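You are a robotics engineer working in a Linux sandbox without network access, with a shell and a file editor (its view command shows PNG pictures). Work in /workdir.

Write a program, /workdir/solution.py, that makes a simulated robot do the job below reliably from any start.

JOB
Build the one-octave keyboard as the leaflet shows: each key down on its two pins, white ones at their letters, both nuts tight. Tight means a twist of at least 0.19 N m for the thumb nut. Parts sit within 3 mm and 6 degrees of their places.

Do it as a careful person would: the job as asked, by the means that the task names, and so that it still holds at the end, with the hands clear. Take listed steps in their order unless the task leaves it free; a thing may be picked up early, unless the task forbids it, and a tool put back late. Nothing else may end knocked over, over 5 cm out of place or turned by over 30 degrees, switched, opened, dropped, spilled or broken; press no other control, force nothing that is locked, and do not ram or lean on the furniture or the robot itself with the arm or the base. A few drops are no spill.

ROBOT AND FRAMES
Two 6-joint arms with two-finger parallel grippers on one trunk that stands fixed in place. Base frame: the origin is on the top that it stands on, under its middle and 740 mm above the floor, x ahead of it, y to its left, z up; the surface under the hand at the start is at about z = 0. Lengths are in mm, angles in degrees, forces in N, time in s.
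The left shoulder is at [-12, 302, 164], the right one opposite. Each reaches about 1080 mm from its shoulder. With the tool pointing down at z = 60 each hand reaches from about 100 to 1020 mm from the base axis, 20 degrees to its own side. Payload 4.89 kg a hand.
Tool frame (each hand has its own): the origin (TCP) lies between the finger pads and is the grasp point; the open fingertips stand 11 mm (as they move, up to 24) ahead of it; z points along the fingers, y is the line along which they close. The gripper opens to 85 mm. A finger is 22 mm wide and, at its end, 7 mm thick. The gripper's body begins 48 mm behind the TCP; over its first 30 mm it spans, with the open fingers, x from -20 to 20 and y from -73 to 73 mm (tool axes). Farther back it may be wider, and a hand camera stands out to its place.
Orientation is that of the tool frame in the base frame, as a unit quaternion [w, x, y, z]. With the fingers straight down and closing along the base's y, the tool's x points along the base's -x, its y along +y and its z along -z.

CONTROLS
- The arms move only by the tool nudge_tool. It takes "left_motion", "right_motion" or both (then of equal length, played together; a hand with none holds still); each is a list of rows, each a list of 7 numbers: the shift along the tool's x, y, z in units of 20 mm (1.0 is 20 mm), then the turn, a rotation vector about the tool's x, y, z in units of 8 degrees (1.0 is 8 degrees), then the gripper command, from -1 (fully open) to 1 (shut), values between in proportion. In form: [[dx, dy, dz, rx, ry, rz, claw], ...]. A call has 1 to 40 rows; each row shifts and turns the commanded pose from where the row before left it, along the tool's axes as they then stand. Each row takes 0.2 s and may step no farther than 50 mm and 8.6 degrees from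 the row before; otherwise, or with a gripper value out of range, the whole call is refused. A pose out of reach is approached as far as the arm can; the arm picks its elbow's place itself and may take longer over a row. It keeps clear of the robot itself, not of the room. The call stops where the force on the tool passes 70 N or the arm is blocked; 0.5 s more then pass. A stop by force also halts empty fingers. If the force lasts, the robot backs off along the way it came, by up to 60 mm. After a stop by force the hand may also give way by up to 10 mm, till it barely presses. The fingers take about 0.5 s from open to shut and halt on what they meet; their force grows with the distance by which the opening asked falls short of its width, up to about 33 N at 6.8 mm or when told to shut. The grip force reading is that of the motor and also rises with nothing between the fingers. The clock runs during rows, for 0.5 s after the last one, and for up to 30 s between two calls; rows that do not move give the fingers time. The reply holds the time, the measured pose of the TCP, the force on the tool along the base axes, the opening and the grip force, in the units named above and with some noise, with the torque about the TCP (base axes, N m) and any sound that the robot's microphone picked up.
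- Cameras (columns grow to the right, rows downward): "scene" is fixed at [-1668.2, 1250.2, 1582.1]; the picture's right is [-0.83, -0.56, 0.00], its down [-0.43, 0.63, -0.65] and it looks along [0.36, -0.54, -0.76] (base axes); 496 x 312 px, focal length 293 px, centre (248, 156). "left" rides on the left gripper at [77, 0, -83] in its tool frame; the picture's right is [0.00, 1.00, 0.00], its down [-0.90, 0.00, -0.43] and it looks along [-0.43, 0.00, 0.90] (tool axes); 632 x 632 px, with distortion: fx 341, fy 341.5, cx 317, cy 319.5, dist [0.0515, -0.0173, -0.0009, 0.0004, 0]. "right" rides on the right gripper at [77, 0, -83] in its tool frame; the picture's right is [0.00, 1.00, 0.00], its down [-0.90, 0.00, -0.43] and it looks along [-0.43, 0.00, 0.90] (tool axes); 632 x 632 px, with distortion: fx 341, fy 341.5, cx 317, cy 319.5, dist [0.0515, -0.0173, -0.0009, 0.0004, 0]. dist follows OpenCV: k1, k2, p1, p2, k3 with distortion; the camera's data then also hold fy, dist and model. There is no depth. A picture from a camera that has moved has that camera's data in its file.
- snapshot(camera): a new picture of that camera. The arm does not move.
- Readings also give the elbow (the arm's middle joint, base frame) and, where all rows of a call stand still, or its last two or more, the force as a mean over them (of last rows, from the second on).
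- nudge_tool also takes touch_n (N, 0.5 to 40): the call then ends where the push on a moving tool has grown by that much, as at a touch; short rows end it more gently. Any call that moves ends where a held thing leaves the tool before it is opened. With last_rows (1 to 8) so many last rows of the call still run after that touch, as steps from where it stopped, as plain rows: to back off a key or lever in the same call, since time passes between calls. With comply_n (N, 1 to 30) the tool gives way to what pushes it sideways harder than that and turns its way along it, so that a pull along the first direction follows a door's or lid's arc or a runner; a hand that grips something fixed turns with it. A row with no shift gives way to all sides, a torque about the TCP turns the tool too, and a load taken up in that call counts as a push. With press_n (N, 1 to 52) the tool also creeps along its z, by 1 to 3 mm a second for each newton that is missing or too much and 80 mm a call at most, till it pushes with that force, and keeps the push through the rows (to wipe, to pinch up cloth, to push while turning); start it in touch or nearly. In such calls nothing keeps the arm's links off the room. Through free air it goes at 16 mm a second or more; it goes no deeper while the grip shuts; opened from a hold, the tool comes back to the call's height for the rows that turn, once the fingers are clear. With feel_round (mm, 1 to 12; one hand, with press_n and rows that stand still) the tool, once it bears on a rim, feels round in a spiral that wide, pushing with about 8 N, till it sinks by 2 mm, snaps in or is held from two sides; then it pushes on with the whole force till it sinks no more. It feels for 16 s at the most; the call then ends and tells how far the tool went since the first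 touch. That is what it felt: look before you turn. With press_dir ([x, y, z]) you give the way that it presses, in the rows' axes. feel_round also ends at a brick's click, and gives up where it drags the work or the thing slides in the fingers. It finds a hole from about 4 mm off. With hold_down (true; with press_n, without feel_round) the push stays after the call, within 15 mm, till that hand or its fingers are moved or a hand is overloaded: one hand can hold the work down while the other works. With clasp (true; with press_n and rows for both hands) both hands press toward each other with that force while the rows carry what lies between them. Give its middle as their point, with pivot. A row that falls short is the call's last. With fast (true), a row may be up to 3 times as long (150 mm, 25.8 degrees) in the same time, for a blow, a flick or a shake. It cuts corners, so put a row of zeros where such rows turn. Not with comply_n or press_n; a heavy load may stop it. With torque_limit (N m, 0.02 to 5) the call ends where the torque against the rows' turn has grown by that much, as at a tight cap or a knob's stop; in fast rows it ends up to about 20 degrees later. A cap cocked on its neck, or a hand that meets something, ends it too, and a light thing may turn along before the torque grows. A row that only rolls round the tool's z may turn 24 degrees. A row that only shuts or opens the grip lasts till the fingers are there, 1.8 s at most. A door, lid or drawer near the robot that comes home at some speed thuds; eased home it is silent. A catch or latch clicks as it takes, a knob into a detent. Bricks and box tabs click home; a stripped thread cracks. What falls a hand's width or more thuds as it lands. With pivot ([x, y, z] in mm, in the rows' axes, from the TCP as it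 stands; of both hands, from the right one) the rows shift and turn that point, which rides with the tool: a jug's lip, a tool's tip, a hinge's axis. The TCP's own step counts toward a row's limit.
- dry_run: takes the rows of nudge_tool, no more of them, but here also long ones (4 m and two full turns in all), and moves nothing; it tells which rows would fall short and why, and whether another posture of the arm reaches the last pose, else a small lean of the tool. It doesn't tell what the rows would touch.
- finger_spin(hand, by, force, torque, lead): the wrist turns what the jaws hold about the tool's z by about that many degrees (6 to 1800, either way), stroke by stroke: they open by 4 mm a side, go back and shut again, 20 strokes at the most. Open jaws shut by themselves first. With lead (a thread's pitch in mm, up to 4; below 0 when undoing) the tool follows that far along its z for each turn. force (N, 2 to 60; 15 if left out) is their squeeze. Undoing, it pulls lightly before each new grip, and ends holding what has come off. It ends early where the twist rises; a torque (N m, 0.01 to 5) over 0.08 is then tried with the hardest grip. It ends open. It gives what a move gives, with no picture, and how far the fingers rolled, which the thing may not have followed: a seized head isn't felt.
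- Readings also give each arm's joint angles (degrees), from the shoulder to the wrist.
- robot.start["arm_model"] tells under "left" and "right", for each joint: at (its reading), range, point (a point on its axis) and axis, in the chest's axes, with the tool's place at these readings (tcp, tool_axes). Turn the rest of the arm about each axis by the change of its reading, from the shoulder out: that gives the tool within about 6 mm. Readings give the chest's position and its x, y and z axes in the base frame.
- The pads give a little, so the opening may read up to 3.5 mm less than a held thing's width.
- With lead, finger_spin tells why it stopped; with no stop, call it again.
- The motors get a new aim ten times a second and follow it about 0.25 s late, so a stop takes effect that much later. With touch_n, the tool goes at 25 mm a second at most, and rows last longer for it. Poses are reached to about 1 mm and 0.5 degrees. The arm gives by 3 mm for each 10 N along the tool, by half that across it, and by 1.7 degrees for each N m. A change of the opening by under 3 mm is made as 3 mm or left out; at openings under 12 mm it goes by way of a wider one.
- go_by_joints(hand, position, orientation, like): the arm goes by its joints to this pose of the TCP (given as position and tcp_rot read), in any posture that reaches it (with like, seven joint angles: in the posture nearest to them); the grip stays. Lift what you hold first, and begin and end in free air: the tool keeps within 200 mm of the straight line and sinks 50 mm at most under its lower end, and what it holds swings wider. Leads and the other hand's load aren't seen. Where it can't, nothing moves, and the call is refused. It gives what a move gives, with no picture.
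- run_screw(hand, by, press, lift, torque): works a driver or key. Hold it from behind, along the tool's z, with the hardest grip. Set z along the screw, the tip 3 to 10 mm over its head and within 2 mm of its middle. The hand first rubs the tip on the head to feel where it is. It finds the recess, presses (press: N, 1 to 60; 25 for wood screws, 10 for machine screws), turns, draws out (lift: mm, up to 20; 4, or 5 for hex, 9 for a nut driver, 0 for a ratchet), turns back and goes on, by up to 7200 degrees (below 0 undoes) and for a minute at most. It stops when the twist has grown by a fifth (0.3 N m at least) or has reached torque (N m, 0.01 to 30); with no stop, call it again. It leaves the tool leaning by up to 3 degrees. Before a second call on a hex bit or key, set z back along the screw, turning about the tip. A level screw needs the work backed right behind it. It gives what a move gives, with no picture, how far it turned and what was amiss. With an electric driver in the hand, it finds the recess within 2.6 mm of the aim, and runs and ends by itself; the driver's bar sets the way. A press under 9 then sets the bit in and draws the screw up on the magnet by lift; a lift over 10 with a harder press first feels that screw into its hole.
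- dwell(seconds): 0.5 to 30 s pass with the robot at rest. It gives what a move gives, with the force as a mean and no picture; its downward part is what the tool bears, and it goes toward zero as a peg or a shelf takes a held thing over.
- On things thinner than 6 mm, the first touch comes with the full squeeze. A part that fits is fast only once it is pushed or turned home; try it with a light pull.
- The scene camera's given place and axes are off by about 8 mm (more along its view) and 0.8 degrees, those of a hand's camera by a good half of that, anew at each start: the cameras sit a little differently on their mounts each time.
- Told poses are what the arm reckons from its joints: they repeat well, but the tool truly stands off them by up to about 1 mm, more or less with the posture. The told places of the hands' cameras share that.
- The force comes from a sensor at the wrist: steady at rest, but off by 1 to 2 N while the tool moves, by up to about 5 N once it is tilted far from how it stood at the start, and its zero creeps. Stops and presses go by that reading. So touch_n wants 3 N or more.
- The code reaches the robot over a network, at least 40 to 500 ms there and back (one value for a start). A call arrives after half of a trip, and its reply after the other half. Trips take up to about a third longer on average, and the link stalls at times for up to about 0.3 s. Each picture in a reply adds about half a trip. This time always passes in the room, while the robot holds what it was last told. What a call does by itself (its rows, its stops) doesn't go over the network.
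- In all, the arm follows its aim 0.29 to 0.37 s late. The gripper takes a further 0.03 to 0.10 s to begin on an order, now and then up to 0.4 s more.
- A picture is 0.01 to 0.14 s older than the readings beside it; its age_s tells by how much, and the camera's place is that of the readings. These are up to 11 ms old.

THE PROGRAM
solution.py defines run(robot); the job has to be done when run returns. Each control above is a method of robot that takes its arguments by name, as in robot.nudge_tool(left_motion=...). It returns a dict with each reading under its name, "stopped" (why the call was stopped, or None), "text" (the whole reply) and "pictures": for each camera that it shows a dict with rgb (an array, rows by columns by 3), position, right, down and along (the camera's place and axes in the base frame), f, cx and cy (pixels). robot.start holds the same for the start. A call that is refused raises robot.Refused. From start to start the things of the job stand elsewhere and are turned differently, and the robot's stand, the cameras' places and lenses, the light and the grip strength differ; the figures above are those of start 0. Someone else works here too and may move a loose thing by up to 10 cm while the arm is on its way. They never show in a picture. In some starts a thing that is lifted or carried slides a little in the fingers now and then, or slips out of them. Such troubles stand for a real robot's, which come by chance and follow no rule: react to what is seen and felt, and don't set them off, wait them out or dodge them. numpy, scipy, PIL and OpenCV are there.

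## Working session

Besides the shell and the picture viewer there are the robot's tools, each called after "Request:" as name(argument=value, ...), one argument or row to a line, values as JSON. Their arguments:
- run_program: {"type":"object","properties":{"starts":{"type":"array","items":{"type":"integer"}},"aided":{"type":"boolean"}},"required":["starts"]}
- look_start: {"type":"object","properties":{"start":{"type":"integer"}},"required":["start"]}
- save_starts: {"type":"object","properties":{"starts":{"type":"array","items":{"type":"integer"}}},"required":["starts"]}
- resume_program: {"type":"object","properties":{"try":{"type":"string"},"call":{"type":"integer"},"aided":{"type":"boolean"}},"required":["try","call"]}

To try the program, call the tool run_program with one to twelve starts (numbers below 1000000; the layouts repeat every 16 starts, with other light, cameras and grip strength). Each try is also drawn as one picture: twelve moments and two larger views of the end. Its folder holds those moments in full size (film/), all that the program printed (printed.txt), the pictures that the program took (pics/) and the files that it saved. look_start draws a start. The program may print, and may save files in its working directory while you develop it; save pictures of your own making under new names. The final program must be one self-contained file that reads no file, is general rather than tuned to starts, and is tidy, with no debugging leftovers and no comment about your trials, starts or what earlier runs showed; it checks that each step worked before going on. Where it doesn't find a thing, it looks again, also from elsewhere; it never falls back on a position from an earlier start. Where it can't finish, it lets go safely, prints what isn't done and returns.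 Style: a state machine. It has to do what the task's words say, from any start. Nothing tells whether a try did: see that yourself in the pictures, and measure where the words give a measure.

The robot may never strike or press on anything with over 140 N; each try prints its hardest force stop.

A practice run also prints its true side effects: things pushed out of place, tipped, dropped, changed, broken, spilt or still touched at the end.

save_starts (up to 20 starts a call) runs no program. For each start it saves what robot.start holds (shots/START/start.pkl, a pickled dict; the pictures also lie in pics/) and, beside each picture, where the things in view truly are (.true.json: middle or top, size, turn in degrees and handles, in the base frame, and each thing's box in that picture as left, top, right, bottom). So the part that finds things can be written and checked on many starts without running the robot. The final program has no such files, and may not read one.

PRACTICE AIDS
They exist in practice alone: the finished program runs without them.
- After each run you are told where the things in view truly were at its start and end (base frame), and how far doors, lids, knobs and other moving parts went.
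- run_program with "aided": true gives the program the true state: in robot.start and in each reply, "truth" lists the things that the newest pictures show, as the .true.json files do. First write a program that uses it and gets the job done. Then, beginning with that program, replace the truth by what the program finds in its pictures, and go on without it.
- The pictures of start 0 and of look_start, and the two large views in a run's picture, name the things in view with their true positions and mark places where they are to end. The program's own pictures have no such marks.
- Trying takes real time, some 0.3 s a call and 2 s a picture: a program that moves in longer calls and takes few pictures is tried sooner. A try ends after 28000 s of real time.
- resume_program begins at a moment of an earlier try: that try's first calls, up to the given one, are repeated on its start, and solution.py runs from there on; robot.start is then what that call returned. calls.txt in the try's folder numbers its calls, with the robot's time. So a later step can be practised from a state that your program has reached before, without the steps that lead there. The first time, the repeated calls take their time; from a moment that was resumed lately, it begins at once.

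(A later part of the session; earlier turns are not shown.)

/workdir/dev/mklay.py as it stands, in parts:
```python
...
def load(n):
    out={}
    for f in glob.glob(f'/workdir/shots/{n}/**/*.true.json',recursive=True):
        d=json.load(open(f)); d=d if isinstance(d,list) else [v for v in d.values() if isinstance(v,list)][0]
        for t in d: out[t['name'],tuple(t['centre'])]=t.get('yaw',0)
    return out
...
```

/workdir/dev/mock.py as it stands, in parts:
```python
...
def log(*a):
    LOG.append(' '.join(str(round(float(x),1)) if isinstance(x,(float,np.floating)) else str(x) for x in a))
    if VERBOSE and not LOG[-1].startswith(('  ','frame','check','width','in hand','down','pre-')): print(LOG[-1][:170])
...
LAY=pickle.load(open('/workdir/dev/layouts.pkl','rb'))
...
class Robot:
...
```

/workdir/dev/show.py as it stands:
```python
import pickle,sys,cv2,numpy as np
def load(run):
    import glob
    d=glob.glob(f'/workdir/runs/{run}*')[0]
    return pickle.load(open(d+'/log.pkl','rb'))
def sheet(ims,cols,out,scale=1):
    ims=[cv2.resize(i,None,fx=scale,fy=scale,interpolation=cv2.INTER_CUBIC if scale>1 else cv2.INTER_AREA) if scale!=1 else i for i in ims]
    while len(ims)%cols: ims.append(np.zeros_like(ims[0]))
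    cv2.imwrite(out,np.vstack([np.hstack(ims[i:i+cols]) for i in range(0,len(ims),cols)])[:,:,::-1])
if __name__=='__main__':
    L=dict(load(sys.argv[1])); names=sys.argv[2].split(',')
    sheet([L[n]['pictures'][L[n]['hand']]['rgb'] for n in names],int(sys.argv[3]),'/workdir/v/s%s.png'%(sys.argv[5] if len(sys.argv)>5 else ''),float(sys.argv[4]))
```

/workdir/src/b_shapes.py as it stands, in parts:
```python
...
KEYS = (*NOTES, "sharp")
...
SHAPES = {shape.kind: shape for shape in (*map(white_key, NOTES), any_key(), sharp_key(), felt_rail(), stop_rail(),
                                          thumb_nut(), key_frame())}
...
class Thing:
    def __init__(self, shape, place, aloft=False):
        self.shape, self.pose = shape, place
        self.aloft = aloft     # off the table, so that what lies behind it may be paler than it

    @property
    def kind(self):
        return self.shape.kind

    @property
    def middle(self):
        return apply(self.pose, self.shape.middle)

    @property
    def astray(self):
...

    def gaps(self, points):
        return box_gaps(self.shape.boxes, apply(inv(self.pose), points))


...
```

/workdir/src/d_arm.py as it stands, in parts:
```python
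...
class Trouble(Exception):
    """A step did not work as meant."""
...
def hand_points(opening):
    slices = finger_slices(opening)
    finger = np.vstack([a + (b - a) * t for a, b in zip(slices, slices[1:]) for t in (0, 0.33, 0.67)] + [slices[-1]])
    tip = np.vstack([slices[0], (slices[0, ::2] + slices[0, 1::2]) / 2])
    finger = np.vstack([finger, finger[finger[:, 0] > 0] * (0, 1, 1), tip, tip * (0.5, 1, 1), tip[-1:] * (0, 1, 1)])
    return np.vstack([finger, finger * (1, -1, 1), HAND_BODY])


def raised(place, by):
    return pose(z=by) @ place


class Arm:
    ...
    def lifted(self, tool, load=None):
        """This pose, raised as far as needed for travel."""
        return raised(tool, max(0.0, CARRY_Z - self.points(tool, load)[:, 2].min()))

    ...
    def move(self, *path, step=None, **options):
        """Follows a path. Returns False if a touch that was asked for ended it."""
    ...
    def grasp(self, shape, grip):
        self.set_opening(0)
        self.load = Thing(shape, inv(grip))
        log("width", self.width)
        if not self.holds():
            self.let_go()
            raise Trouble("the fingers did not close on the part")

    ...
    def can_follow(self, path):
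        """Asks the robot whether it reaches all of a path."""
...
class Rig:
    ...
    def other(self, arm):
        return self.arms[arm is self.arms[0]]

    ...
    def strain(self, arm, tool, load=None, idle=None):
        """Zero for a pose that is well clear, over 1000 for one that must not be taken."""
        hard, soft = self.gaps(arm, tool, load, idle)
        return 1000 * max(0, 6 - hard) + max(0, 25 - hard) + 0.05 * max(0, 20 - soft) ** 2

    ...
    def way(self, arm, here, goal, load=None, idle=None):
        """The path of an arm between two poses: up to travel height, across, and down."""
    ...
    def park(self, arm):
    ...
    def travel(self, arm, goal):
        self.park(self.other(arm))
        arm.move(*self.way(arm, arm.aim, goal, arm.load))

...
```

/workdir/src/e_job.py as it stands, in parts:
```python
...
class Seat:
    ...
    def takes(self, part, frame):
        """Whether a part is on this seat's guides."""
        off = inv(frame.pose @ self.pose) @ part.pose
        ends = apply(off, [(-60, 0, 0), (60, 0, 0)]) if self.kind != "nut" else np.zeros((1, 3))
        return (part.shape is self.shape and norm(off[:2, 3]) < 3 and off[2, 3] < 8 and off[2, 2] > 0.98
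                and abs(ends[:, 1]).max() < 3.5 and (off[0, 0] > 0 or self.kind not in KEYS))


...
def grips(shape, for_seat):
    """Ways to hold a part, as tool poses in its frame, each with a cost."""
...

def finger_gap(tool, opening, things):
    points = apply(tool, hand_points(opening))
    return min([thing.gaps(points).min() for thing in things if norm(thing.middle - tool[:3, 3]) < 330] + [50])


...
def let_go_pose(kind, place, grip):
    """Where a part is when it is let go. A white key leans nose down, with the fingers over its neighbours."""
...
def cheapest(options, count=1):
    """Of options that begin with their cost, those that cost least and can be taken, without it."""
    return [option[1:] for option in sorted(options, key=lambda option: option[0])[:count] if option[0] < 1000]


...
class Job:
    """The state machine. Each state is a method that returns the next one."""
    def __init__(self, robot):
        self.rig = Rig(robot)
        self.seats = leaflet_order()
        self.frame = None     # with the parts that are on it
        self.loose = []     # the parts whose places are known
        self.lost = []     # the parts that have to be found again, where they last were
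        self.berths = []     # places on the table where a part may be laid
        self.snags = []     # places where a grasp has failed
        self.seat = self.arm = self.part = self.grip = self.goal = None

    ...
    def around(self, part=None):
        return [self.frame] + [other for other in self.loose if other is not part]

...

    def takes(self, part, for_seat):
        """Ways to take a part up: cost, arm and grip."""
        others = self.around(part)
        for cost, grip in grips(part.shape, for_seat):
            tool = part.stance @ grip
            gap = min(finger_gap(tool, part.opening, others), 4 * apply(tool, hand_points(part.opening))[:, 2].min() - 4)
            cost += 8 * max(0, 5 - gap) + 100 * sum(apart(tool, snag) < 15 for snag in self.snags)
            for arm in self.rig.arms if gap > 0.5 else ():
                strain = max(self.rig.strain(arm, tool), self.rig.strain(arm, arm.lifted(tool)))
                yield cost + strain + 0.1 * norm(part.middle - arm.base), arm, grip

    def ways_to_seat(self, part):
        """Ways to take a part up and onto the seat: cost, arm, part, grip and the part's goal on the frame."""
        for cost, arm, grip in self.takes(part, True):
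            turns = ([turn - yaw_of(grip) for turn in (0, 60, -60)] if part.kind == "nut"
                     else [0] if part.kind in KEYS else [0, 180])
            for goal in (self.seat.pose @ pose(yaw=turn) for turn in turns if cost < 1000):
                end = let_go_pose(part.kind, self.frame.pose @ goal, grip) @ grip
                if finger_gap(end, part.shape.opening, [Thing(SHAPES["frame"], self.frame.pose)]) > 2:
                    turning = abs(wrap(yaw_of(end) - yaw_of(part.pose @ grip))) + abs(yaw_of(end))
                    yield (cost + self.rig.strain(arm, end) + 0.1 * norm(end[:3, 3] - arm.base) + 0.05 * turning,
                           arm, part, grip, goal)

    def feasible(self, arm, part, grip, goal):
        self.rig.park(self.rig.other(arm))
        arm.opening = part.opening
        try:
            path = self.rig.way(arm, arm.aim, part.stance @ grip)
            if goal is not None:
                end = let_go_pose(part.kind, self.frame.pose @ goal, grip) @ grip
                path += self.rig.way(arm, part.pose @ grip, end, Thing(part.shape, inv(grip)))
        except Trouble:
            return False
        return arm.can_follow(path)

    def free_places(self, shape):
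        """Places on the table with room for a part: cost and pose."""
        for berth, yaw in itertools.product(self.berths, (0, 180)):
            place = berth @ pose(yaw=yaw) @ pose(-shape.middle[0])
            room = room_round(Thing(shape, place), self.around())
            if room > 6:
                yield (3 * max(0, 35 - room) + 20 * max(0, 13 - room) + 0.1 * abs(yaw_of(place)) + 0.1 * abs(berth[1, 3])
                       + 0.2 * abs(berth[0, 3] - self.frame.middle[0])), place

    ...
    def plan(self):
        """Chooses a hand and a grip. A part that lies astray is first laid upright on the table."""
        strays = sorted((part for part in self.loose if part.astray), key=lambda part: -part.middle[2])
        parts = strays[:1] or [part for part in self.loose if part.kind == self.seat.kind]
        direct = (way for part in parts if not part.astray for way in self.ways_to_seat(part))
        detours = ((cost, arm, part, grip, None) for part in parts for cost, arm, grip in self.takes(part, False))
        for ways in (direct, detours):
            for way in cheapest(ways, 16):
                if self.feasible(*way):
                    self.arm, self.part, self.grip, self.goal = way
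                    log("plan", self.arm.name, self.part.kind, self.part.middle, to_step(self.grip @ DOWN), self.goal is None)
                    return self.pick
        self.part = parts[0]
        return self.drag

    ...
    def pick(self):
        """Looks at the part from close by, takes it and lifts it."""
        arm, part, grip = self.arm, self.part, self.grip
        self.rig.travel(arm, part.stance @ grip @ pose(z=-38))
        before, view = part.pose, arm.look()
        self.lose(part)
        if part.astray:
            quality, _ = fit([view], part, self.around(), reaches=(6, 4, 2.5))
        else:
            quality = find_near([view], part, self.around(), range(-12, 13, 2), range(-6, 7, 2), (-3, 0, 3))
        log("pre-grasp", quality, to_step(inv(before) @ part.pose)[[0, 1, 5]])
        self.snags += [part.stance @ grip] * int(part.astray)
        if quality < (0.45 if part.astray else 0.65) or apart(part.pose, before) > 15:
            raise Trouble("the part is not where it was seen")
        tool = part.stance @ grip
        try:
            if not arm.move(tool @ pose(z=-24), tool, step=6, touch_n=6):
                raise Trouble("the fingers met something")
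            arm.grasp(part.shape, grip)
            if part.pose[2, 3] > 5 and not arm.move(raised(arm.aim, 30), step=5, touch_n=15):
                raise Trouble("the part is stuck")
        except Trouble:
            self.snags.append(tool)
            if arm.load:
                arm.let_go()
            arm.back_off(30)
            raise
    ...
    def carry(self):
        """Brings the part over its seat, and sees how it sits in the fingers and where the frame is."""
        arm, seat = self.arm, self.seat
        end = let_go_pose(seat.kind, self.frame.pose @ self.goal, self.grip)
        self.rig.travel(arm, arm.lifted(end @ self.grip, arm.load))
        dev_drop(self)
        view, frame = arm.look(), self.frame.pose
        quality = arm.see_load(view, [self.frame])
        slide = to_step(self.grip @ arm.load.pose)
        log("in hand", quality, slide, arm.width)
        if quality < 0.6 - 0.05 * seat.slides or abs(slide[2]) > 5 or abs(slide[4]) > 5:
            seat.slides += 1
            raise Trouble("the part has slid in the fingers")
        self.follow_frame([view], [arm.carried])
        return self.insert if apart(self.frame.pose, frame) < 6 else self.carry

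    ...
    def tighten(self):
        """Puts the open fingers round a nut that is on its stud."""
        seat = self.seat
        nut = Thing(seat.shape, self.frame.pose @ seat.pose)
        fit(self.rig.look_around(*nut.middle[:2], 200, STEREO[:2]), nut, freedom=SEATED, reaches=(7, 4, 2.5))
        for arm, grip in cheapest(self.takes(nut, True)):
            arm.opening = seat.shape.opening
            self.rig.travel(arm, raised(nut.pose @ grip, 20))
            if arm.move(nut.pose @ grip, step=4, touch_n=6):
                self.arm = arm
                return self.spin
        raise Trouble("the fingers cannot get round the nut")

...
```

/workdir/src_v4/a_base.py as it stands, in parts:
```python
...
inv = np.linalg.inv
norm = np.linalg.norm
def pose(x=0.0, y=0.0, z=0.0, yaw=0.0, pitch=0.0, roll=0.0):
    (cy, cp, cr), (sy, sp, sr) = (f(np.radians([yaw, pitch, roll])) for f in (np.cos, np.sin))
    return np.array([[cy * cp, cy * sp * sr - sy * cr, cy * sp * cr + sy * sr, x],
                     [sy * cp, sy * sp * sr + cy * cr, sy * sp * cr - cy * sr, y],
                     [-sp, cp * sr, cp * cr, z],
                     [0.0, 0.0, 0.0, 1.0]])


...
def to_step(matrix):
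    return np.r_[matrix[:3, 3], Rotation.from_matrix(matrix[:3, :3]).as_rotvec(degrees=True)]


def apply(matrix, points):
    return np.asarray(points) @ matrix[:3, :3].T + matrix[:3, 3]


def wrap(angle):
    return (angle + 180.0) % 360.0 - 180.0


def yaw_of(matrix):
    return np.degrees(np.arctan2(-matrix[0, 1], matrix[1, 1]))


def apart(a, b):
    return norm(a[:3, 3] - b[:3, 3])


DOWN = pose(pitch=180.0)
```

```bash
cd /workdir && cat /tmp/m1.txt | tail -5 | cut -c1-200; timeout 500 python3 dev/mock.py "[12]" [0] v 2>&1 | tail -30 | cut -c1-200; python3 -c "
import pickle,numpy as np
np.set_printoptions(suppress=True,precision=0)
L=pickle.load(open('dev/layouts.pkl','rb'))
for n in (12,10,7):
  print(n,[(k,p[:2,3].round(),round(np.degrees(np.arctan2(p[1,0],p[0,0])))) for k,p in L[n]['parts'] if k not in 'CDEFGAB'])"
```

```text
 start 11 0 rows 1267 gaps [  8. -16.] cpu 27 drops 0 meet 0 drag 0 []
The keyboard is built.
 start 11 1 rows 2114 gaps [  8. -16.] cpu 52 drops 4 meet 4 drag 0 []
The keyboard is built.
 start 13 0 rows 1212 gaps [24.  9.] cpu 20 drops 0 meet 0 drag 0 []
plan right sharp [423.5   -0.02  14.35] [62.   0.  27.5  0.  -0.   0. ] False
===== the key A sharp 91.2
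plan right sharp [467.5   58.    14.35] [22.   0.  27.5  0.  -0.   0. ] False
    TIGHT right [468.  58.  62.] 0 [ 15. -35.]
    TIGHT right [468.  58.  97.] 0 [ 37. -13.]
===== the key C 105.4
plan right C [ 321. -495.    9.] [62.    0.   31.49  0.   -0.    0.  ] False
===== the key D 116.6
plan right D [ 291. -730.    9.] [62.    0.   31.49  0.   -0.    0.  ] False
===== the key E 131.2
plan right E [ 337. -584.    9.] [62.    0.   31.49  0.   -0.    0.  ] False
===== the key F 143.6
plan right F [ 316. -443.    9.] [40.   0.  31.5  0.  -0.   0. ] False
===== the key G 154.0
===== the key G 154.0
seek G 415.0 -785.0
Traceback (most recent call last):
  File "/workdir/dev/mock.py", line 70, in <module>
    for seed in eval(sys.argv[2]): trial(n,seed)
                                   ~~~~~^^^^^^^^
  File "/workdir/dev/mock.py", line 65, in trial
    t=time.process_time(); job.run()
                           ~~~~~~~^^
  File "<string>", line 1637, in run
  File "<string>", line 1354, in locate
  File "<string>", line 1220, in seek
  File "/workdir/dev/mock.py", line 52, in find_stray
    else: p=job.origin@pose(rng.normal(0,15),rng.normal(0,20),-sh.low[2],rng.normal(0,8))
            ^^^^^^^^^^
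AttributeError: 'Job' object has no attribute 'origin'
12 [('sharp', array([ 338., -118.]), -1), ('sharp', array([327., -83.]), 2), ('sharp', array([337., -40.]), -2), ('sharp', array([402.,   1.]), -2), ('sharp', array([446.,  58.]), 0), ('stop rail', array([484., 144.]), -20), ('felt rail', array([300., 120.]), 0), ('nut', array([69., 61.]), 0), ('nut', array([ 102., -204.]), 0)]
10 [('sharp', array([333., -37.]), 9), ('sharp', array([311.,  25.]), 0), ('sharp', array([351.,  61.]), -2), ('sharp', array([352., 100.]), -1), ('sharp', array([426., 158.]), -1), ('stop rail', array([487., 240.]), -7), ('felt rail', array([300., 215.]), 0), ('nut', array([69., 61.]), 0), ('nut', array([ 102., -204.]), 0)]
7 [('sharp', array([ 327., -225.]), 0), ('sharp', array([ 368., -191.]), -179), ('sharp', array([ 352., -147.]), 4), ('sharp', array([ 421., -103.]), 5), ('sharp', array([333., -53.]), -4), ('felt rail', array([369.,   2.]), 177), ('stop rail', array([161.,  56.]), 3), ('nut', array([69., 61.]), 0), ('nut', array([ 102., -204.]), 0)]
```

```bash
cd /workdir && cat > dev/m5.py <<'E'
import sys; sys.argv=['x']
exec(open('/workdir/dev/mock.py').read().split("if __name__")[0])
n=12; L=LAY[n]; robot=Robot(n); job=Job(robot); robot.job=job
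job.frame=Thing(SHAPES['frame'],L['frame']); job.loose=[Thing(SHAPES[k],p) for k,p in L['parts'] if k in 'GAB']; job.rig.edge={-1:-L['frame'][1,3]+540,1:640}
print(L['frame'][:3,3],job.rig.edge,[(p.kind,p.middle,yaw_of(p.pose)) for p in job.loose])
part=[p for p in job.loose if p.kind=='G'][0]; job.seat=job.seats[10]
for c,a,g in sorted(job.takes(part,False),key=lambda t:t[0])[:6]: print(c,a.name,to_step(g@DOWN),job.rig.gaps(a,part.pose@g))
E
python3 dev/m5.py; python3 - <<'E'
import json,glob
for n in range(16):
    out={}
    for f in glob.glob(f'/workdir/shots/{n}/pics/*.true.json'):
        for t in json.load(open(f)) if isinstance(json.load(open(f)),list) else json.load(open(f)).get('things',[]):
            if 'leaflet' in t['name'] or 'frame' in t['name']: out[t['name']]=(t.get('centre') or t.get('top'),t.get('size'),t.get('yaw'))
    print(n,out)
E
```

```text
[ 363.15 -278.26    0.  ] {-1: np.float64(818.2644039575248), 1: 640} [('G', array([ 415., -785.,    9.]), np.float64(-4.0)), ('A', array([ 306., -539.,    9.]), np.float64(-2.0)), ('B', array([ 399., -642.,    9.]), np.float64(5.0))]
25242.62057264414 right [-69.96   0.    29.85   0.   -24.     0.  ] (np.float64(-19.056339418524203), np.float64(118.21271098564982))
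25242.62057264414 right [-69.96   0.    29.85 -37.42   0.   176.07] (np.float64(-19.056339418524203), np.float64(118.21271098564982))
25257.62057264414 right [-69.96   0.    30.38   0.   -24.     0.  ] (np.float64(-19.056339418524203), np.float64(118.53676867155343))
25257.62057264414 right [-69.96   0.    30.38 -37.42   0.   176.07] (np.float64(-19.056339418524203), np.float64(118.53676867155343))
25292.62057264414 right [-69.96   0.    33.38   0.   -24.     0.  ] (np.float64(-19.056339418524203), np.float64(120.38536867155337))
25292.62057264414 right [-69.96   0.    33.38 -37.42   0.   176.07] (np.float64(-19.056339418524203), np.float64(120.38536867155337))
0 {'key frame': ([307.0, -79.0, 39.0], [236.0, 300.0, 77.0], -89.0), 'keyboard leaflet': ([628.0, -71.0, 133.0], [420.0, 193.0, 265.0], -90.0)}
1 {'key frame': ([299.0, -296.0, 39.0], [236.0, 300.0, 77.0], -90.0), 'keyboard leaflet': ([622.0, -277.0, 133.0], [420.0, 193.0, 265.0], -91.0)}
2 {'key frame': ([288.0, -288.0, 39.0], [236.0, 300.0, 77.0], -89.0), 'keyboard leaflet': ([632.0, -173.0, 133.0], [420.0, 193.0, 265.0], -89.0)}
3 {'key frame': ([350.0, -190.0, 39.0], [236.0, 300.0, 77.0], -88.0), 'keyboard leaflet': ([622.0, -197.0, 133.0], [420.0, 193.0, 265.0], -89.0)}
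4 {'key frame': ([351.0, -95.0, 39.0], [236.0, 300.0, 77.0], -90.0)}
5 {'key frame': ([318.0, -183.0, 39.0], [236.0, 300.0, 77.0], -89.0), 'keyboard leaflet': ([606.0, -150.0, 133.0], [420.0, 193.0, 265.0], -89.0)}
6 {'key frame': ([349.0, -26.0, 39.0], [236.0, 300.0, 77.0], -90.0), 'keyboard leaflet': ([615.0, -54.0, 133.0], [420.0, 193.0, 265.0], -89.0)}
7 {'key frame': ([348.0, -384.0, 39.0], [236.0, 300.0, 77.0], -83.0)}
8 {'key frame': ([329.0, -293.0, 39.0], [236.0, 300.0, 77.0], -89.0), 'keyboard leaflet': ([629.0, -279.0, 133.0], [420.0, 193.0, 265.0], -92.0)}
9 {'key frame': ([332.0, -474.0, 39.0], [236.0, 300.0, 77.0], -87.0)}
10 {'key frame': ([340.0, -197.0, 39.0], [236.0, 300.0, 77.0], -91.0), 'keyboard leaflet': ([626.0, -162.0, 133.0], [420.0, 193.0, 265.0], -88.0)}
11 {'key frame': ([334.0, -79.0, 39.0], [236.0, 300.0, 77.0], -91.0)}
12 {'key frame': ([348.0, -278.0, 39.0], [236.0, 300.0, 77.0], -91.0), 'keyboard leaflet': ([623.0, -244.0, 133.0], [420.0, 193.0, 265.0], -91.0)}
13 {'key frame': ([342.0, -277.0, 39.0], [236.0, 300.0, 77.0], -88.0), 'keyboard leaflet': ([628.0, -254.0, 133.0], [420.0, 193.0, 265.0], -89.0)}
14 {'key frame': ([336.0, -49.0, 39.0], [236.0, 300.0, 77.0], -91.0), 'keyboard leaflet': ([623.0, 0.0, 133.0], [420.0, 193.0, 265.0], -89.0)}
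15 {'key frame': ([347.0, -189.0, 39.0], [236.0, 300.0, 77.0], -92.0), 'keyboard leaflet': ([626.0, -181.0, 133.0], [420.0, 193.0, 265.0], -88.0)}
```

```bash
cd /workdir && for r in runs/016_start* runs/015*; do echo $r $(grep scan $r/log.txt | sed -n 4p | cut -c1-40) $(grep "calibrated right" $r/log.txt | sed 's/.*\] \[/[/'); done; python3 -c "
import pickle
L=pickle.load(open('dev/layouts.pkl','rb'))
for n in range(16): print(n, round(L[n]['frame'][1,3]), min((round(p[1,3]),k) for k,p in L[n]['parts']), round(min(p[1,3] for k,p in L[n]['parts'])-L[n]['frame'][1,3]))"
```

```text
runs/016_start1 29 scan 310 82.55 [827, 580] sharp(363,- [ 314.28 -294.59 -0. ] -0.28
runs/016_start10 29 scan 310 180.91 [729, 580] sharp(446, [ 353.59 -196.11 -0. ] -0.66
runs/016_start11 28 scan 310 301.89 [629, 638] sharp(342, [349.49 -79.82 -0. ] -1.15
runs/016_start12 31 scan 310 97.09 [830, 580] sharp(359,- [ 363.45 -278.22 0. ] -0.91
runs/016_start13 28 scan 310 107.57 [828, 580] felt rail( [ 356.33 -274.99 0. ] 2.07
runs/016_start4 28 scan 310 283.95 [629, 579] sharp(348, [365.93 -95.59 -0. ] 0.25
runs/016_start8 30 scan 310 84.73 [833, 579] sharp(342,- [ 343.68 -294.1 -0. ] 1.44
runs/015_start0 28 scan 310 302.06 [628, 643] sharp(333, [321.39 -77.94 -0. ] 0.8
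runs/015_start3 28 scan 310 190.41 [731, 580] sharp(348, [ 366.71 -189.59 -0. ] 1.71
0 -79 (-548, 'G') -469
1 -296 (-767, 'G') -471
2 -288 (-773, 'G') -486
3 -189 (-668, 'G') -479
4 -95 (-569, 'G') -474
5 -183 (-658, 'G') -475
6 -26 (-507, 'G') -481
7 -382 (-867, 'G') -485
8 -293 (-755, 'G') -462
9 -473 (-960, 'G') -486
10 -197 (-644, 'G') -446
11 -79 (-566, 'G') -487
12 -278 (-784, 'G') -505
13 -276 (-728, 'G') -452
14 -49 (-514, 'G') -465
15 -190 (-672, 'G') -483
```

```bash
cd /workdir && python3 dev/rt.py 016_start12 $(grep scan runs/016_start12/log.txt | head -2 | cut -d' ' -f1 | paste -sd,) 1
```

```text
(no output)
```

View /workdir/v/s1.png

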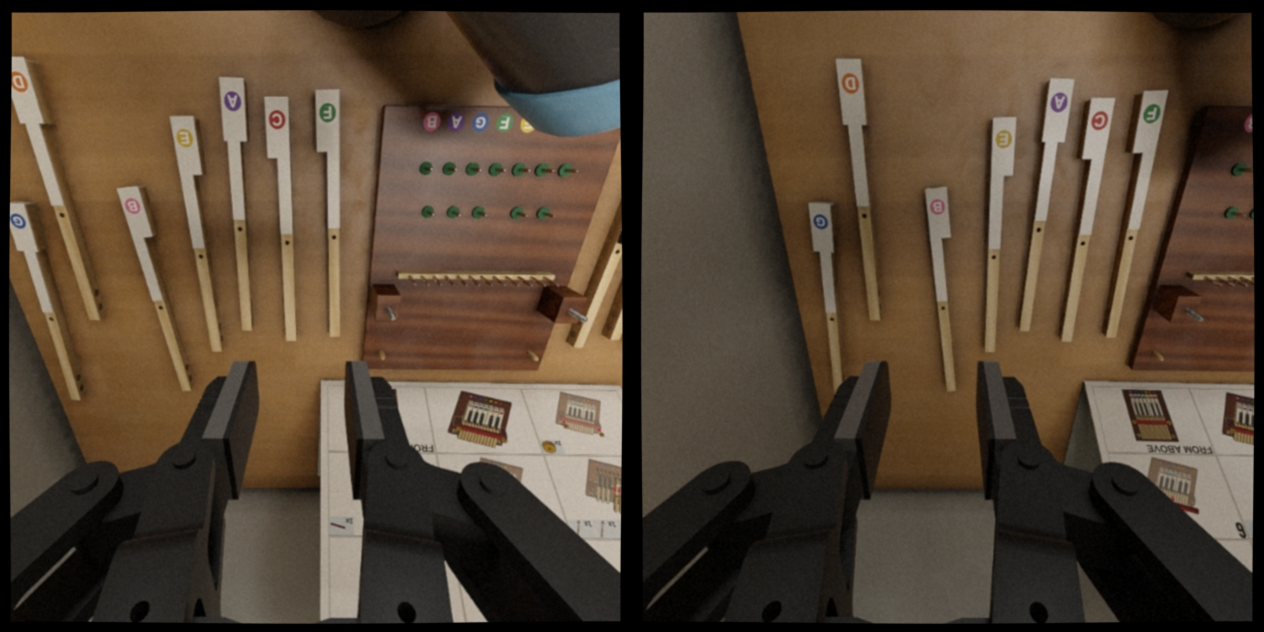

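```bash
cd /workdir && python3 - <<'E'
import cv2,glob,numpy as np
ims=[cv2.resize(cv2.imread(glob.glob(f'shots/{n}/pics/*scene.png')[0]),None,fx=1.6,fy=1.6,interpolation=cv2.INTER_CUBIC) for n in (6,12,9,2)]
cv2.imwrite('v/s1.png',np.vstack([np.hstack(ims[:2]),np.hstack(ims[2:])]))
E
cat runs/009_start6/printed.txt | cut -c1-250 | head -30; cat runs/009_start6/log.txt 2>/dev/null | cut -c1-200 | tail -20
```

```text
right go [ 290 -550   70] err [ 0.  14.8  0.3] stopped in row 30 (right hand): the force on the tool changed by as much as was asked; the commanded pose now lies on the row's line, as far along as the tool got
PROBE [290.0, -535.2, 70.3] [-57.8, -27.9, 0.0, 153.3, 125.3, 90.2, -57.8] [-40.0, -247.9, 539.0] [0.2, 1.0, 0.6] : the force on the tool changed by as much as was asked; the
right go [ 340 -550   70] err [-1.2 39.4 -0.4] stopped in row 25 (right hand): the arm was blocked (forearm on something outside); the commanded pose is now the measured one
PROBE [338.8, -510.6, 69.6] [-45.4, -19.0, 0.0, 149.5, 130.6, 89.8, -45.8] [-32.0, -317.1, 566.0] [0.2, 0.0, -0.1] : the arm was blocked (forearm on something outside); the co
right go [ 380 -550   70] err [-1.1 63.4 -0.8] stopped in row 13 (right hand): the arm was blocked (forearm on something outside); the commanded pose is now the measured one
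PROBE [378.9, -486.6, 69.2] [-36.0, -12.0, 0.0, 145.3, 133.3, 90.1, -36.3] [-8.0, -362.0, 579.9] [0.4, -0.2, -0.1] : the arm was blocked (forearm on something outside); the co
0.4, 0.4]
right_ft_torque: [0.06, -0.06, 0.0]
right_gripper_width: 20.5
right_gripper_force: 0.1
right_joint angles: [-27.9, -4.1, 0.0, 138.7, 134.4, 90.4, -28.3]
right_elbow: [37.3, -400.0, 587.9]
right joints allow a turn about the tool's z of: [200.0, -140.0]
the right forearm leant on something, up to 60 N
chest position: [0.0, 0.2, 164.0]
chest axes: [[1.0, 0.0, 0.0], [0.0, 1.0, 0.0], [0.0, 0.0, 1.0]]
hardest press of base, trunk or arm so far: 80 N
stops so far: 3
stopped in row 2 (right hand): the arm was blocked (forearm on something outside); the commanded pose is now the measured one ['stopped', 'text', 'time', 'left_position', 'left_tcp_rot', 'left_force', 'left_ft_torque', 'left_gripper_width', 'left_gri
```

View /workdir/v/s1.png

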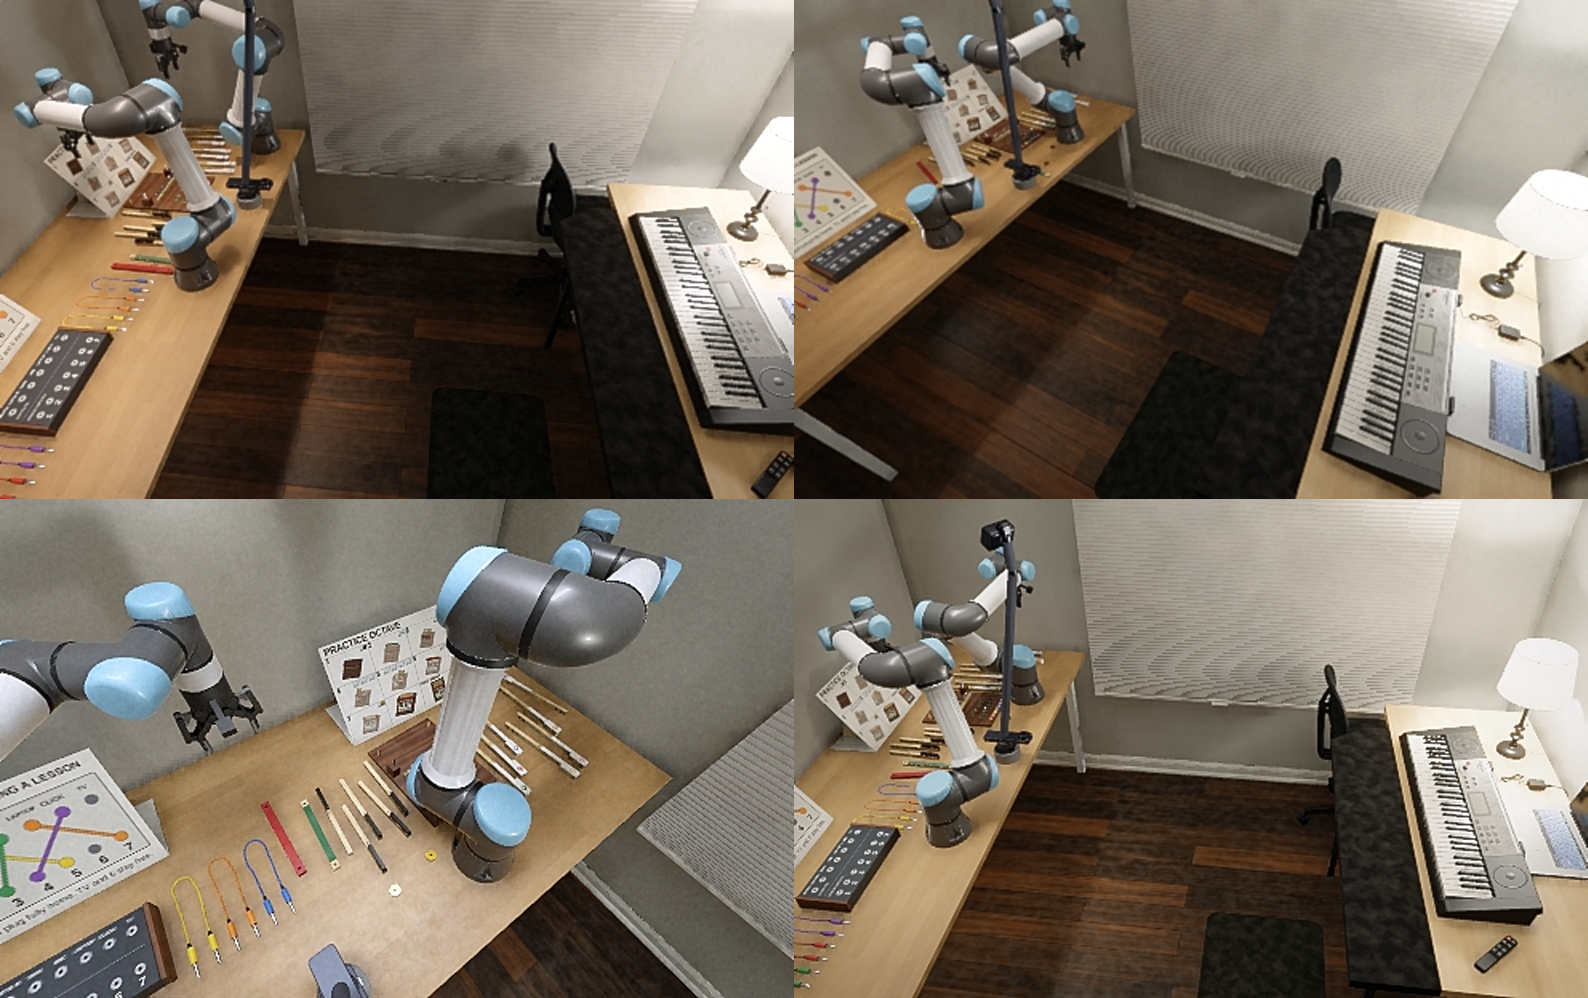

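```bash
cd /workdir && python3 - <<'E'
def sub(f,a,b):
    s=open(f).read(); assert s.count(a)==1,(f,s.count(a),a); open(f,'w').write(s.replace(a,b))
def between(f,a,b,new):
    s=open(f).read(); i=s.index(a); j=s.index(b,i); open(f,'w').write(s[:i]+new+s[j:])
V='src/c_vision.py'; B='src/b_shapes.py'; D='src/d_arm.py'; J='src/e_job.py'
between(B,'''    @property
    def stance''','    def gaps(self, points)','')
sub(J,'''def finger_gap(''','''class Take:
    """A way to take a part up. The closing fingers roll the part about its length by this angle."""

    def __init__(self, arm, part, grip, roll):
        self.arm, self.part, self.grip = arm, part, grip
        self.opening = part.shape.opening + round(abs(roll) / 4)
        axis = pose(z=part.shape.height / 2)
        self.approach = axis @ pose(roll=roll) @ inv(axis) @ grip

    @property
    def tool(self):
        return self.part.pose @ self.approach


def finger_gap(''')
between(J,'    def takes(self, part, for_seat)','    def free_places','''    def takes(self, part, for_seat):
        """Ways to take a part up, each with its cost. Near a wall the hand may lean aside."""
        others, level = self.around(part), -np.degrees(np.arctan2(part.pose[2, 1], part.pose[2, 2]))
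        leans = {0: 0} if part.kind == "nut" else {0: 0, 12: 40, -12: 40}
        for (cost, grip), arm in itertools.product(grips(part.shape, for_seat), self.rig.arms):
            for lean, extra in leans.items():
                take = Take(arm, part, grip, np.clip(level + lean, -20, 20))
                tool = take.tool
                gap = min(finger_gap(tool, take.opening, others), 4 * apply(tool, hand_points(take.opening))[:, 2].min() - 4)
                if gap > 0.5:
                    extra += 8 * max(0, 5 - gap) + max(self.rig.strain(arm, tool), self.rig.strain(arm, arm.lifted(tool)))
                    snags = sum(apart(tool, snag) < 15 for snag in self.snags)
                    yield cost + extra + 100 * snags + 0.1 * norm(part.middle - arm.base), take
                    if extra < 40:
                        break

    def ways_to_seat(self, part):
        """Ways to take a part up and onto the seat: cost, take and the part's goal on the frame."""
        for cost, take in self.takes(part, True):
            arm, grip = take.arm, take.grip
            turns = ([turn - yaw_of(grip) for turn in (0, 60, -60)] if part.kind == "nut"
                     else [0] if part.kind in KEYS else [0, 180])
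            for goal in (self.seat.pose @ pose(yaw=turn) for turn in turns if cost < 1000):
                end = let_go_pose(part.kind, self.frame.pose @ goal, grip) @ grip
                if finger_gap(end, part.shape.opening, [Thing(SHAPES["frame"], self.frame.pose)]) > 2:
                    turning = abs(wrap(yaw_of(end) - yaw_of(take.tool))) + abs(yaw_of(end))
                    yield cost + self.rig.strain(arm, end) + 0.1 * norm(end[:3, 3] - arm.base) + 0.05 * turning, take, goal

    def feasible(self, take, goal):
        arm, shape, grip = take.arm, take.part.shape, take.grip
        self.rig.park(self.rig.other(arm))
        arm.opening = take.opening
        try:
            path = self.rig.way(arm, arm.aim, take.tool)
            if goal is not None:
                end = let_go_pose(shape.kind, self.frame.pose @ goal, grip) @ grip
                path += self.rig.way(arm, take.tool, end, Thing(shape, inv(grip)))
        except Trouble:
            return False
        return arm.can_follow(path)

''')
between(J,'''        detours = ((cost''','        return self.drag','''        detours = ((cost, take, None) for part in parts for cost, take in self.takes(part, False))
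        for ways in (direct, detours):
            for take, goal in cheapest(ways, 16):
                if self.feasible(take, goal):
                    self.arm, self.part, self.take, self.goal = take.arm, take.part, take, goal
                    log("plan", self.arm.name, self.part.kind, self.part.middle, to_step(take.grip @ DOWN), goal is None, to_step(take.approach @ inv(take.grip))[3])
                    return self.pick
        self.part = parts[0]
''')
sub(J,"self.part = self.grip = self.goal = None","self.part = self.take = self.goal = None")
sub(J,'''        arm, part, grip = self.arm, self.part, self.grip
        self.rig.travel(arm, part.stance @ grip @ pose(z=-38))''','''        arm, part, take = self.arm, self.part, self.take
        self.rig.travel(arm, take.tool @ pose(z=-38))''')
sub(J,"self.snags += [part.stance @ grip]","self.snags += [take.tool]")
sub(J,"        tool = part.stance @ grip\n","        tool = take.tool\n")
sub(J,"arm.grasp(part.shape, grip)","arm.grasp(part.shape, take.grip)")
sub(J,'''        arm, seat = self.arm, self.seat
        end = let_go_pose(seat.kind, self.frame.pose @ self.goal, self.grip)
        self.rig.travel(arm, arm.lifted(end @ self.grip, arm.load))''','''        arm, seat, grip = self.arm, self.seat, self.take.grip
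        end = let_go_pose(seat.kind, self.frame.pose @ self.goal, grip)
        self.rig.travel(arm, arm.lifted(end @ grip, arm.load))''')
sub(J,"slide = to_step(self.grip @ arm.load.pose)","slide = to_step(grip @ arm.load.pose)")
between(J,'        for arm, grip in cheapest(self.takes(nut, True)):','        raise Trouble("the fingers cannot get round','''        for take, in cheapest(self.takes(nut, True)):
            self.arm, self.arm.opening = take.arm, take.opening
            self.rig.travel(self.arm, raised(take.tool, 20))
            if self.arm.move(take.tool, step=4, touch_n=6):
                return self.spin
''')
s=open('dev/mock.py').read().replace("-L['frame'][1,3]+540","-L['frame'][1,3]+(550 if n==12 else 540)"); open('dev/mock.py','w').write(s)
E
sh dev/build.sh; (timeout 560 python3 dev/mock.py "[12,14,6]" [0,2] > /tmp/m0.txt 2>&1 &) ; timeout 560 python3 dev/mock.py "[13,15,9]" [0,2] > /tmp/m1.txt 2>&1; sleep 25; cat /tmp/m0.txt /tmp/m1.txt | grep -v "is built" | cut -c1-250
```

```text
 start 12 0 rows 1204 gaps [ -3. -53.] cpu 24 drops 0 meet 0 drag 0 []
 start 12 2 rows 2252 gaps [ -3. -53.] cpu 68 drops 4 meet 5 drag 0 []
 start 14 0 rows 1249 gaps [  9. -17.] cpu 33 drops 0 meet 0 drag 0 []
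 start 14 2 rows 2166 gaps [  9. -17.] cpu 70 drops 4 meet 5 drag 0 []
 start 6 0 rows 1300 gaps [ 10. -17.] cpu 36 drops 0 meet 0 drag 0 []
 start 13 0 rows 1212 gaps [24.  9.] cpu 23 drops 0 meet 0 drag 0 []
 start 13 2 rows 2155 gaps [1. 9.] cpu 59 drops 4 meet 5 drag 0 []
 start 15 0 rows 1214 gaps [ 16. -13.] cpu 30 drops 0 meet 0 drag 0 []
 start 15 2 rows 1918 gaps [  8. -13.] cpu 57 drops 3 meet 4 drag 0 []
 start 9 0 rows 1206 gaps [13.  7.] cpu 27 drops 0 meet 0 drag 0 []
 start 9 2 rows 2207 gaps [13.  7.] cpu 57 drops 4 meet 5 drag 0 []
```

Request:
run_program(
  starts=[108,110,111,102],
  aided=true,
)

```text
start 108: the program ran to its end; ended at 1429 s after 821 calls; force stops 0; side effects: none; picture: runs/017_start108/film.png
truly, at the start (base frame, mm): key frame middle [348.0, -278.0, 39.0], turned -91.0 degrees; note c key middle [321.0, -495.0, 9.0], turned -90.0 degrees; sharp key middle [359.0, -118.0, 15.0], turned -91.0 degrees; note d key middle [291.0, -730.0, 9.0], turned -90.0 degrees; sharp key middle [348.0, -82.0, 15.0], turned -88.0 degrees; note e key middle [337.0, -584.0, 9.0], turned -89.0 degrees; note f key middle [316.0, -443.0, 9.0], turned -88.0 degrees; sharp key middle [358.0, -41.0, 15.0], turned -92.0 degrees; note g key middle [415.0, -785.0, 9.0], turned -94.0 degrees; sharp key middle [423.0, 0.0, 15.0], turned -92.0 degrees; note a key middle [306.0, -539.0, 9.0], turned -92.0 degrees; sharp key middle [467.0, 58.0, 15.0], turned -90.0 degrees; note b key middle [399.0, -642.0, 9.0], turned -85.0 degrees; stop rail middle [484.0, 144.0, 7.0], turned -20.0 degrees; keyboard leaflet middle [623.0, -244.0, 133.0], turned -91.0 degrees; blue patch lead middle [343.0, 238.0, 3.0]
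truly, at the end (base frame, mm): key frame middle [346.0, -277.0, 39.0], turned -90.0 degrees; note c key middle [356.0, -206.0, 39.0], turned -90.0 degrees; sharp key middle [383.0, -311.0, 45.0], turned -90.0 degrees; note d key middle [356.0, -230.0, 39.0], turned -90.0 degrees; sharp key middle [382.0, -215.0, 45.0], turned -89.0 degrees; note e key middle [356.0, -253.0, 39.0], turned -90.0 degrees; note f key middle [356.0, -277.0, 39.0], turned -90.0 degrees; sharp key middle [383.0, -244.0, 45.0], turned -90.0 degrees; note g key middle [356.0, -300.0, 39.0], turned -90.0 degrees; sharp key middle [383.0, -284.0, 45.0], turned -90.0 degrees; note a key middle [356.0, -324.0, 39.0], turned -90.0 degrees; sharp key middle [382.0, -339.0, 45.0], turned -90.0 degrees; note b key middle [356.0, -348.0, 39.0], turned -90.0 degrees; felt rail middle [466.0, -276.0, 23.0], turned -90.0 degrees; stop rail middle [391.0, -276.0, 60.0], turned -91.0 degrees; thumb nut middle [391.0, -177.0, 73.0], turned -175.0 degrees
Not done: the right nut

start 110: the program ran to its end; ended at 136 s after 70 calls; force stops 0; side effects: none; picture: runs/017_start110/film.png
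truly, at the start (base frame, mm): key frame middle [336.0, -49.0, 39.0], turned -91.0 degrees; note c key middle [304.0, -245.0, 9.0], turned -88.0 degrees; sharp key middle [341.0, 119.0, 15.0], turned -87.0 degrees; note d key middle [321.0, -440.0, 9.0], turned -90.0 degrees; sharp key middle [361.0, 159.0, 15.0], turned -86.0 degrees; note e key middle [383.0, -338.0, 9.0], turned -92.0 degrees; note f key middle [321.0, -195.0, 9.0], turned -90.0 degrees; sharp key middle [313.0, 200.0, 15.0], turned -87.0 degrees; note g key middle [275.0, -517.0, 9.0], turned -81.0 degrees; sharp key middle [309.0, 262.0, 15.0], turned -90.0 degrees; note a key middle [321.0, -288.0, 9.0], turned -90.0 degrees; sharp key middle [438.0, 293.0, 15.0], turned -89.0 degrees; note b key middle [334.0, -396.0, 9.0], turned -92.0 degrees; felt rail middle [233.0, 359.0, 7.0], turned 180.0 degrees; stop rail middle [300.0, 412.0, 7.0], turned -5.0 degrees; thumb nut middle [177.0, 118.0, 7.0], turned 115.0 degrees
truly, at the end (base frame, mm): key frame middle [336.0, -49.0, 39.0], turned -91.0 degrees; note c key middle [304.0, -245.0, 9.0], turned -88.0 degrees; sharp key middle [341.0, 119.0, 15.0], turned -87.0 degrees; note d key middle [321.0, -440.0, 9.0], turned -90.0 degrees; sharp key middle [361.0, 159.0, 15.0], turned -86.0 degrees; note e key middle [383.0, -338.0, 9.0], turned -92.0 degrees; note f key middle [321.0, -195.0, 9.0], turned -90.0 degrees; sharp key middle [313.0, 200.0, 15.0], turned -87.0 degrees; note g key middle [275.0, -517.0, 9.0], turned -81.0 degrees; sharp key middle [309.0, 262.0, 15.0], turned -90.0 degrees; note a key middle [321.0, -288.0, 9.0], turned -90.0 degrees; sharp key middle [438.0, 293.0, 15.0], turned -89.0 degrees; note b key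 middle [334.0, -396.0, 9.0], turned -92.0 degrees; felt rail middle [241.0, 361.0, 9.0], turned 174.0 degrees; stop rail middle [300.0, 412.0, 7.0], turned -5.0 degrees; thumb nut middle [177.0, 118.0, 7.0], turned 115.0 degrees
Not done: the felt rail, the key C sharp, the key D sharp, the key F sharp, the key G sharp, the key A sharp, the key C, the key D, the key E, the key F, the key G, the key A, the key B, the stop rail, the left nut, the right nut

start 111: the program ran to its end; ended at 1661 s after 869 calls; force stops 0; side effects: none; picture: runs/017_start111/film.png
truly, at the start (base frame, mm): key frame middle [347.0, -189.0, 39.0], turned -92.0 degrees; note c key middle [311.0, -394.0, 9.0], turned -92.0 degrees; sharp key middle [336.0, -27.0, 15.0], turned -82.0 degrees; note d key middle [285.0, -588.0, 9.0], turned -94.0 degrees; sharp key middle [353.0, 26.0, 15.0], turned -89.0 degrees; note e key middle [321.0, -485.0, 9.0], turned -90.0 degrees; note f key middle [342.0, -346.0, 9.0], turned -89.0 degrees; sharp key middle [331.0, 67.0, 15.0], turned -93.0 degrees; note g key middle [307.0, -673.0, 9.0], turned -99.0 degrees; sharp key middle [348.0, 98.0, 15.0], turned -90.0 degrees; note a key middle [321.0, -438.0, 9.0], turned -90.0 degrees; sharp key middle [330.0, 132.0, 15.0], turned -92.0 degrees; note b key middle [310.0, -529.0, 9.0], turned -92.0 degrees; felt rail middle [322.0, 209.0, 7.0], turned -168.0 degrees; stop rail middle [73.0, 218.0, 7.0], turned 42.0 degrees; keyboard leaflet middle [626.0, -181.0, 133.0], turned -88.0 degrees
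truly, at the end (base frame, mm): key frame middle [347.0, -189.0, 39.0], turned -92.0 degrees; note c key middle [360.0, -118.0, 39.0], turned -92.0 degrees; sharp key middle [386.0, -128.0, 45.0], turned -92.0 degrees; note d key middle [358.0, -142.0, 39.0], turned -92.0 degrees; sharp key middle [384.0, -156.0, 45.0], turned -92.0 degrees; note e key middle [358.0, -165.0, 39.0], turned -92.0 degrees; note f key middle [357.0, -189.0, 39.0], turned -92.0 degrees; sharp key middle [383.0, -198.0, 45.0], turned -92.0 degrees; note g key middle [355.0, -212.0, 39.0], turned -92.0 degrees; sharp key middle [382.0, -224.0, 45.0], turned -92.0 degrees; note a key middle [354.0, -236.0, 39.0], turned -92.0 degrees; sharp key middle [380.0, -253.0, 45.0], turned -92.0 degrees; note b key middle [353.0, -260.0, 39.0], turned -92.0 degrees; felt rail middle [467.0, -194.0, 23.0], turned -93.0 degrees; stop rail middle [52.0, 232.0, 7.0], turned 39.0 degrees; thumb nut middle [171.0, -34.0, 7.0], turned -176.0 degrees
Not done: the stop rail, the left nut, the right nut

start 102: the program ran to its end; ended at 509 s after 223 calls; force stops 0; side effects: pk rest is still touched; picture: runs/017_start102/film.png
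truly, at the start (base frame, mm): key frame middle [349.0, -26.0, 39.0], turned -90.0 degrees; note c key middle [273.0, -240.0, 9.0], turned -89.0 degrees; sharp key middle [381.0, 131.0, 15.0], turned -93.0 degrees; note d key middle [322.0, -450.0, 9.0], turned -87.0 degrees; note e key middle [326.0, -333.0, 9.0], turned -87.0 degrees; note f key middle [259.0, -184.0, 9.0], turned -86.0 degrees; sharp key middle [333.0, 211.0, 15.0], turned -93.0 degrees; note g key middle [399.0, -505.0, 9.0], turned 92.0 degrees; sharp key middle [348.0, 248.0, 15.0], turned -90.0 degrees; note a key middle [321.0, -288.0, 9.0], turned -90.0 degrees; sharp key middle [246.0, 281.0, 15.0], turned 93.0 degrees; note b key middle [379.0, -392.0, 9.0], turned -87.0 degrees; felt rail middle [231.0, 362.0, 7.0], turned -3.0 degrees; stop rail middle [264.0, 410.0, 7.0], turned 179.0 degrees; keyboard leaflet middle [615.0, -54.0, 133.0], turned -89.0 degrees
truly, at the end (base frame, mm): key frame middle [351.0, -31.0, 39.0], turned -92.0 degrees; note c key middle [273.0, -240.0, 9.0], turned -89.0 degrees; sharp key middle [381.0, 131.0, 15.0], turned -93.0 degrees; note d key middle [322.0, -450.0, 9.0], turned -87.0 degrees; sharp key middle [234.0, 173.0, 15.0], turned -89.0 degrees; note e key middle [326.0, -333.0, 9.0], turned -87.0 degrees; note f key middle [259.0, -184.0, 9.0], turned -86.0 degrees; sharp key middle [333.0, 211.0, 15.0], turned -93.0 degrees; note g key middle [399.0, -505.0, 9.0], turned 92.0 degrees; sharp key middle [348.0, 248.0, 15.0], turned -90.0 degrees; note a key middle [321.0, -288.0, 9.0], turned -90.0 degrees; sharp key middle [246.0, 281.0, 15.0], turned 93.0 degrees; note b key middle [379.0, -392.0, 9.0], turned -87.0 degrees; felt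 rail middle [233.0, 369.0, 44.0], turned -2.0 degrees; stop rail middle [264.0, 410.0, 7.0], turned 179.0 degrees; thumb nut middle [139.0, 3.0, 7.0], turned 138.0 degrees
Not done: the felt rail, the key C sharp, the key D sharp, the key F sharp, the key G sharp, the key A sharp, the key C, the key D, the key E, the key F, the key G, the key A, the key B, the stop rail, the left nut, the right nut
```

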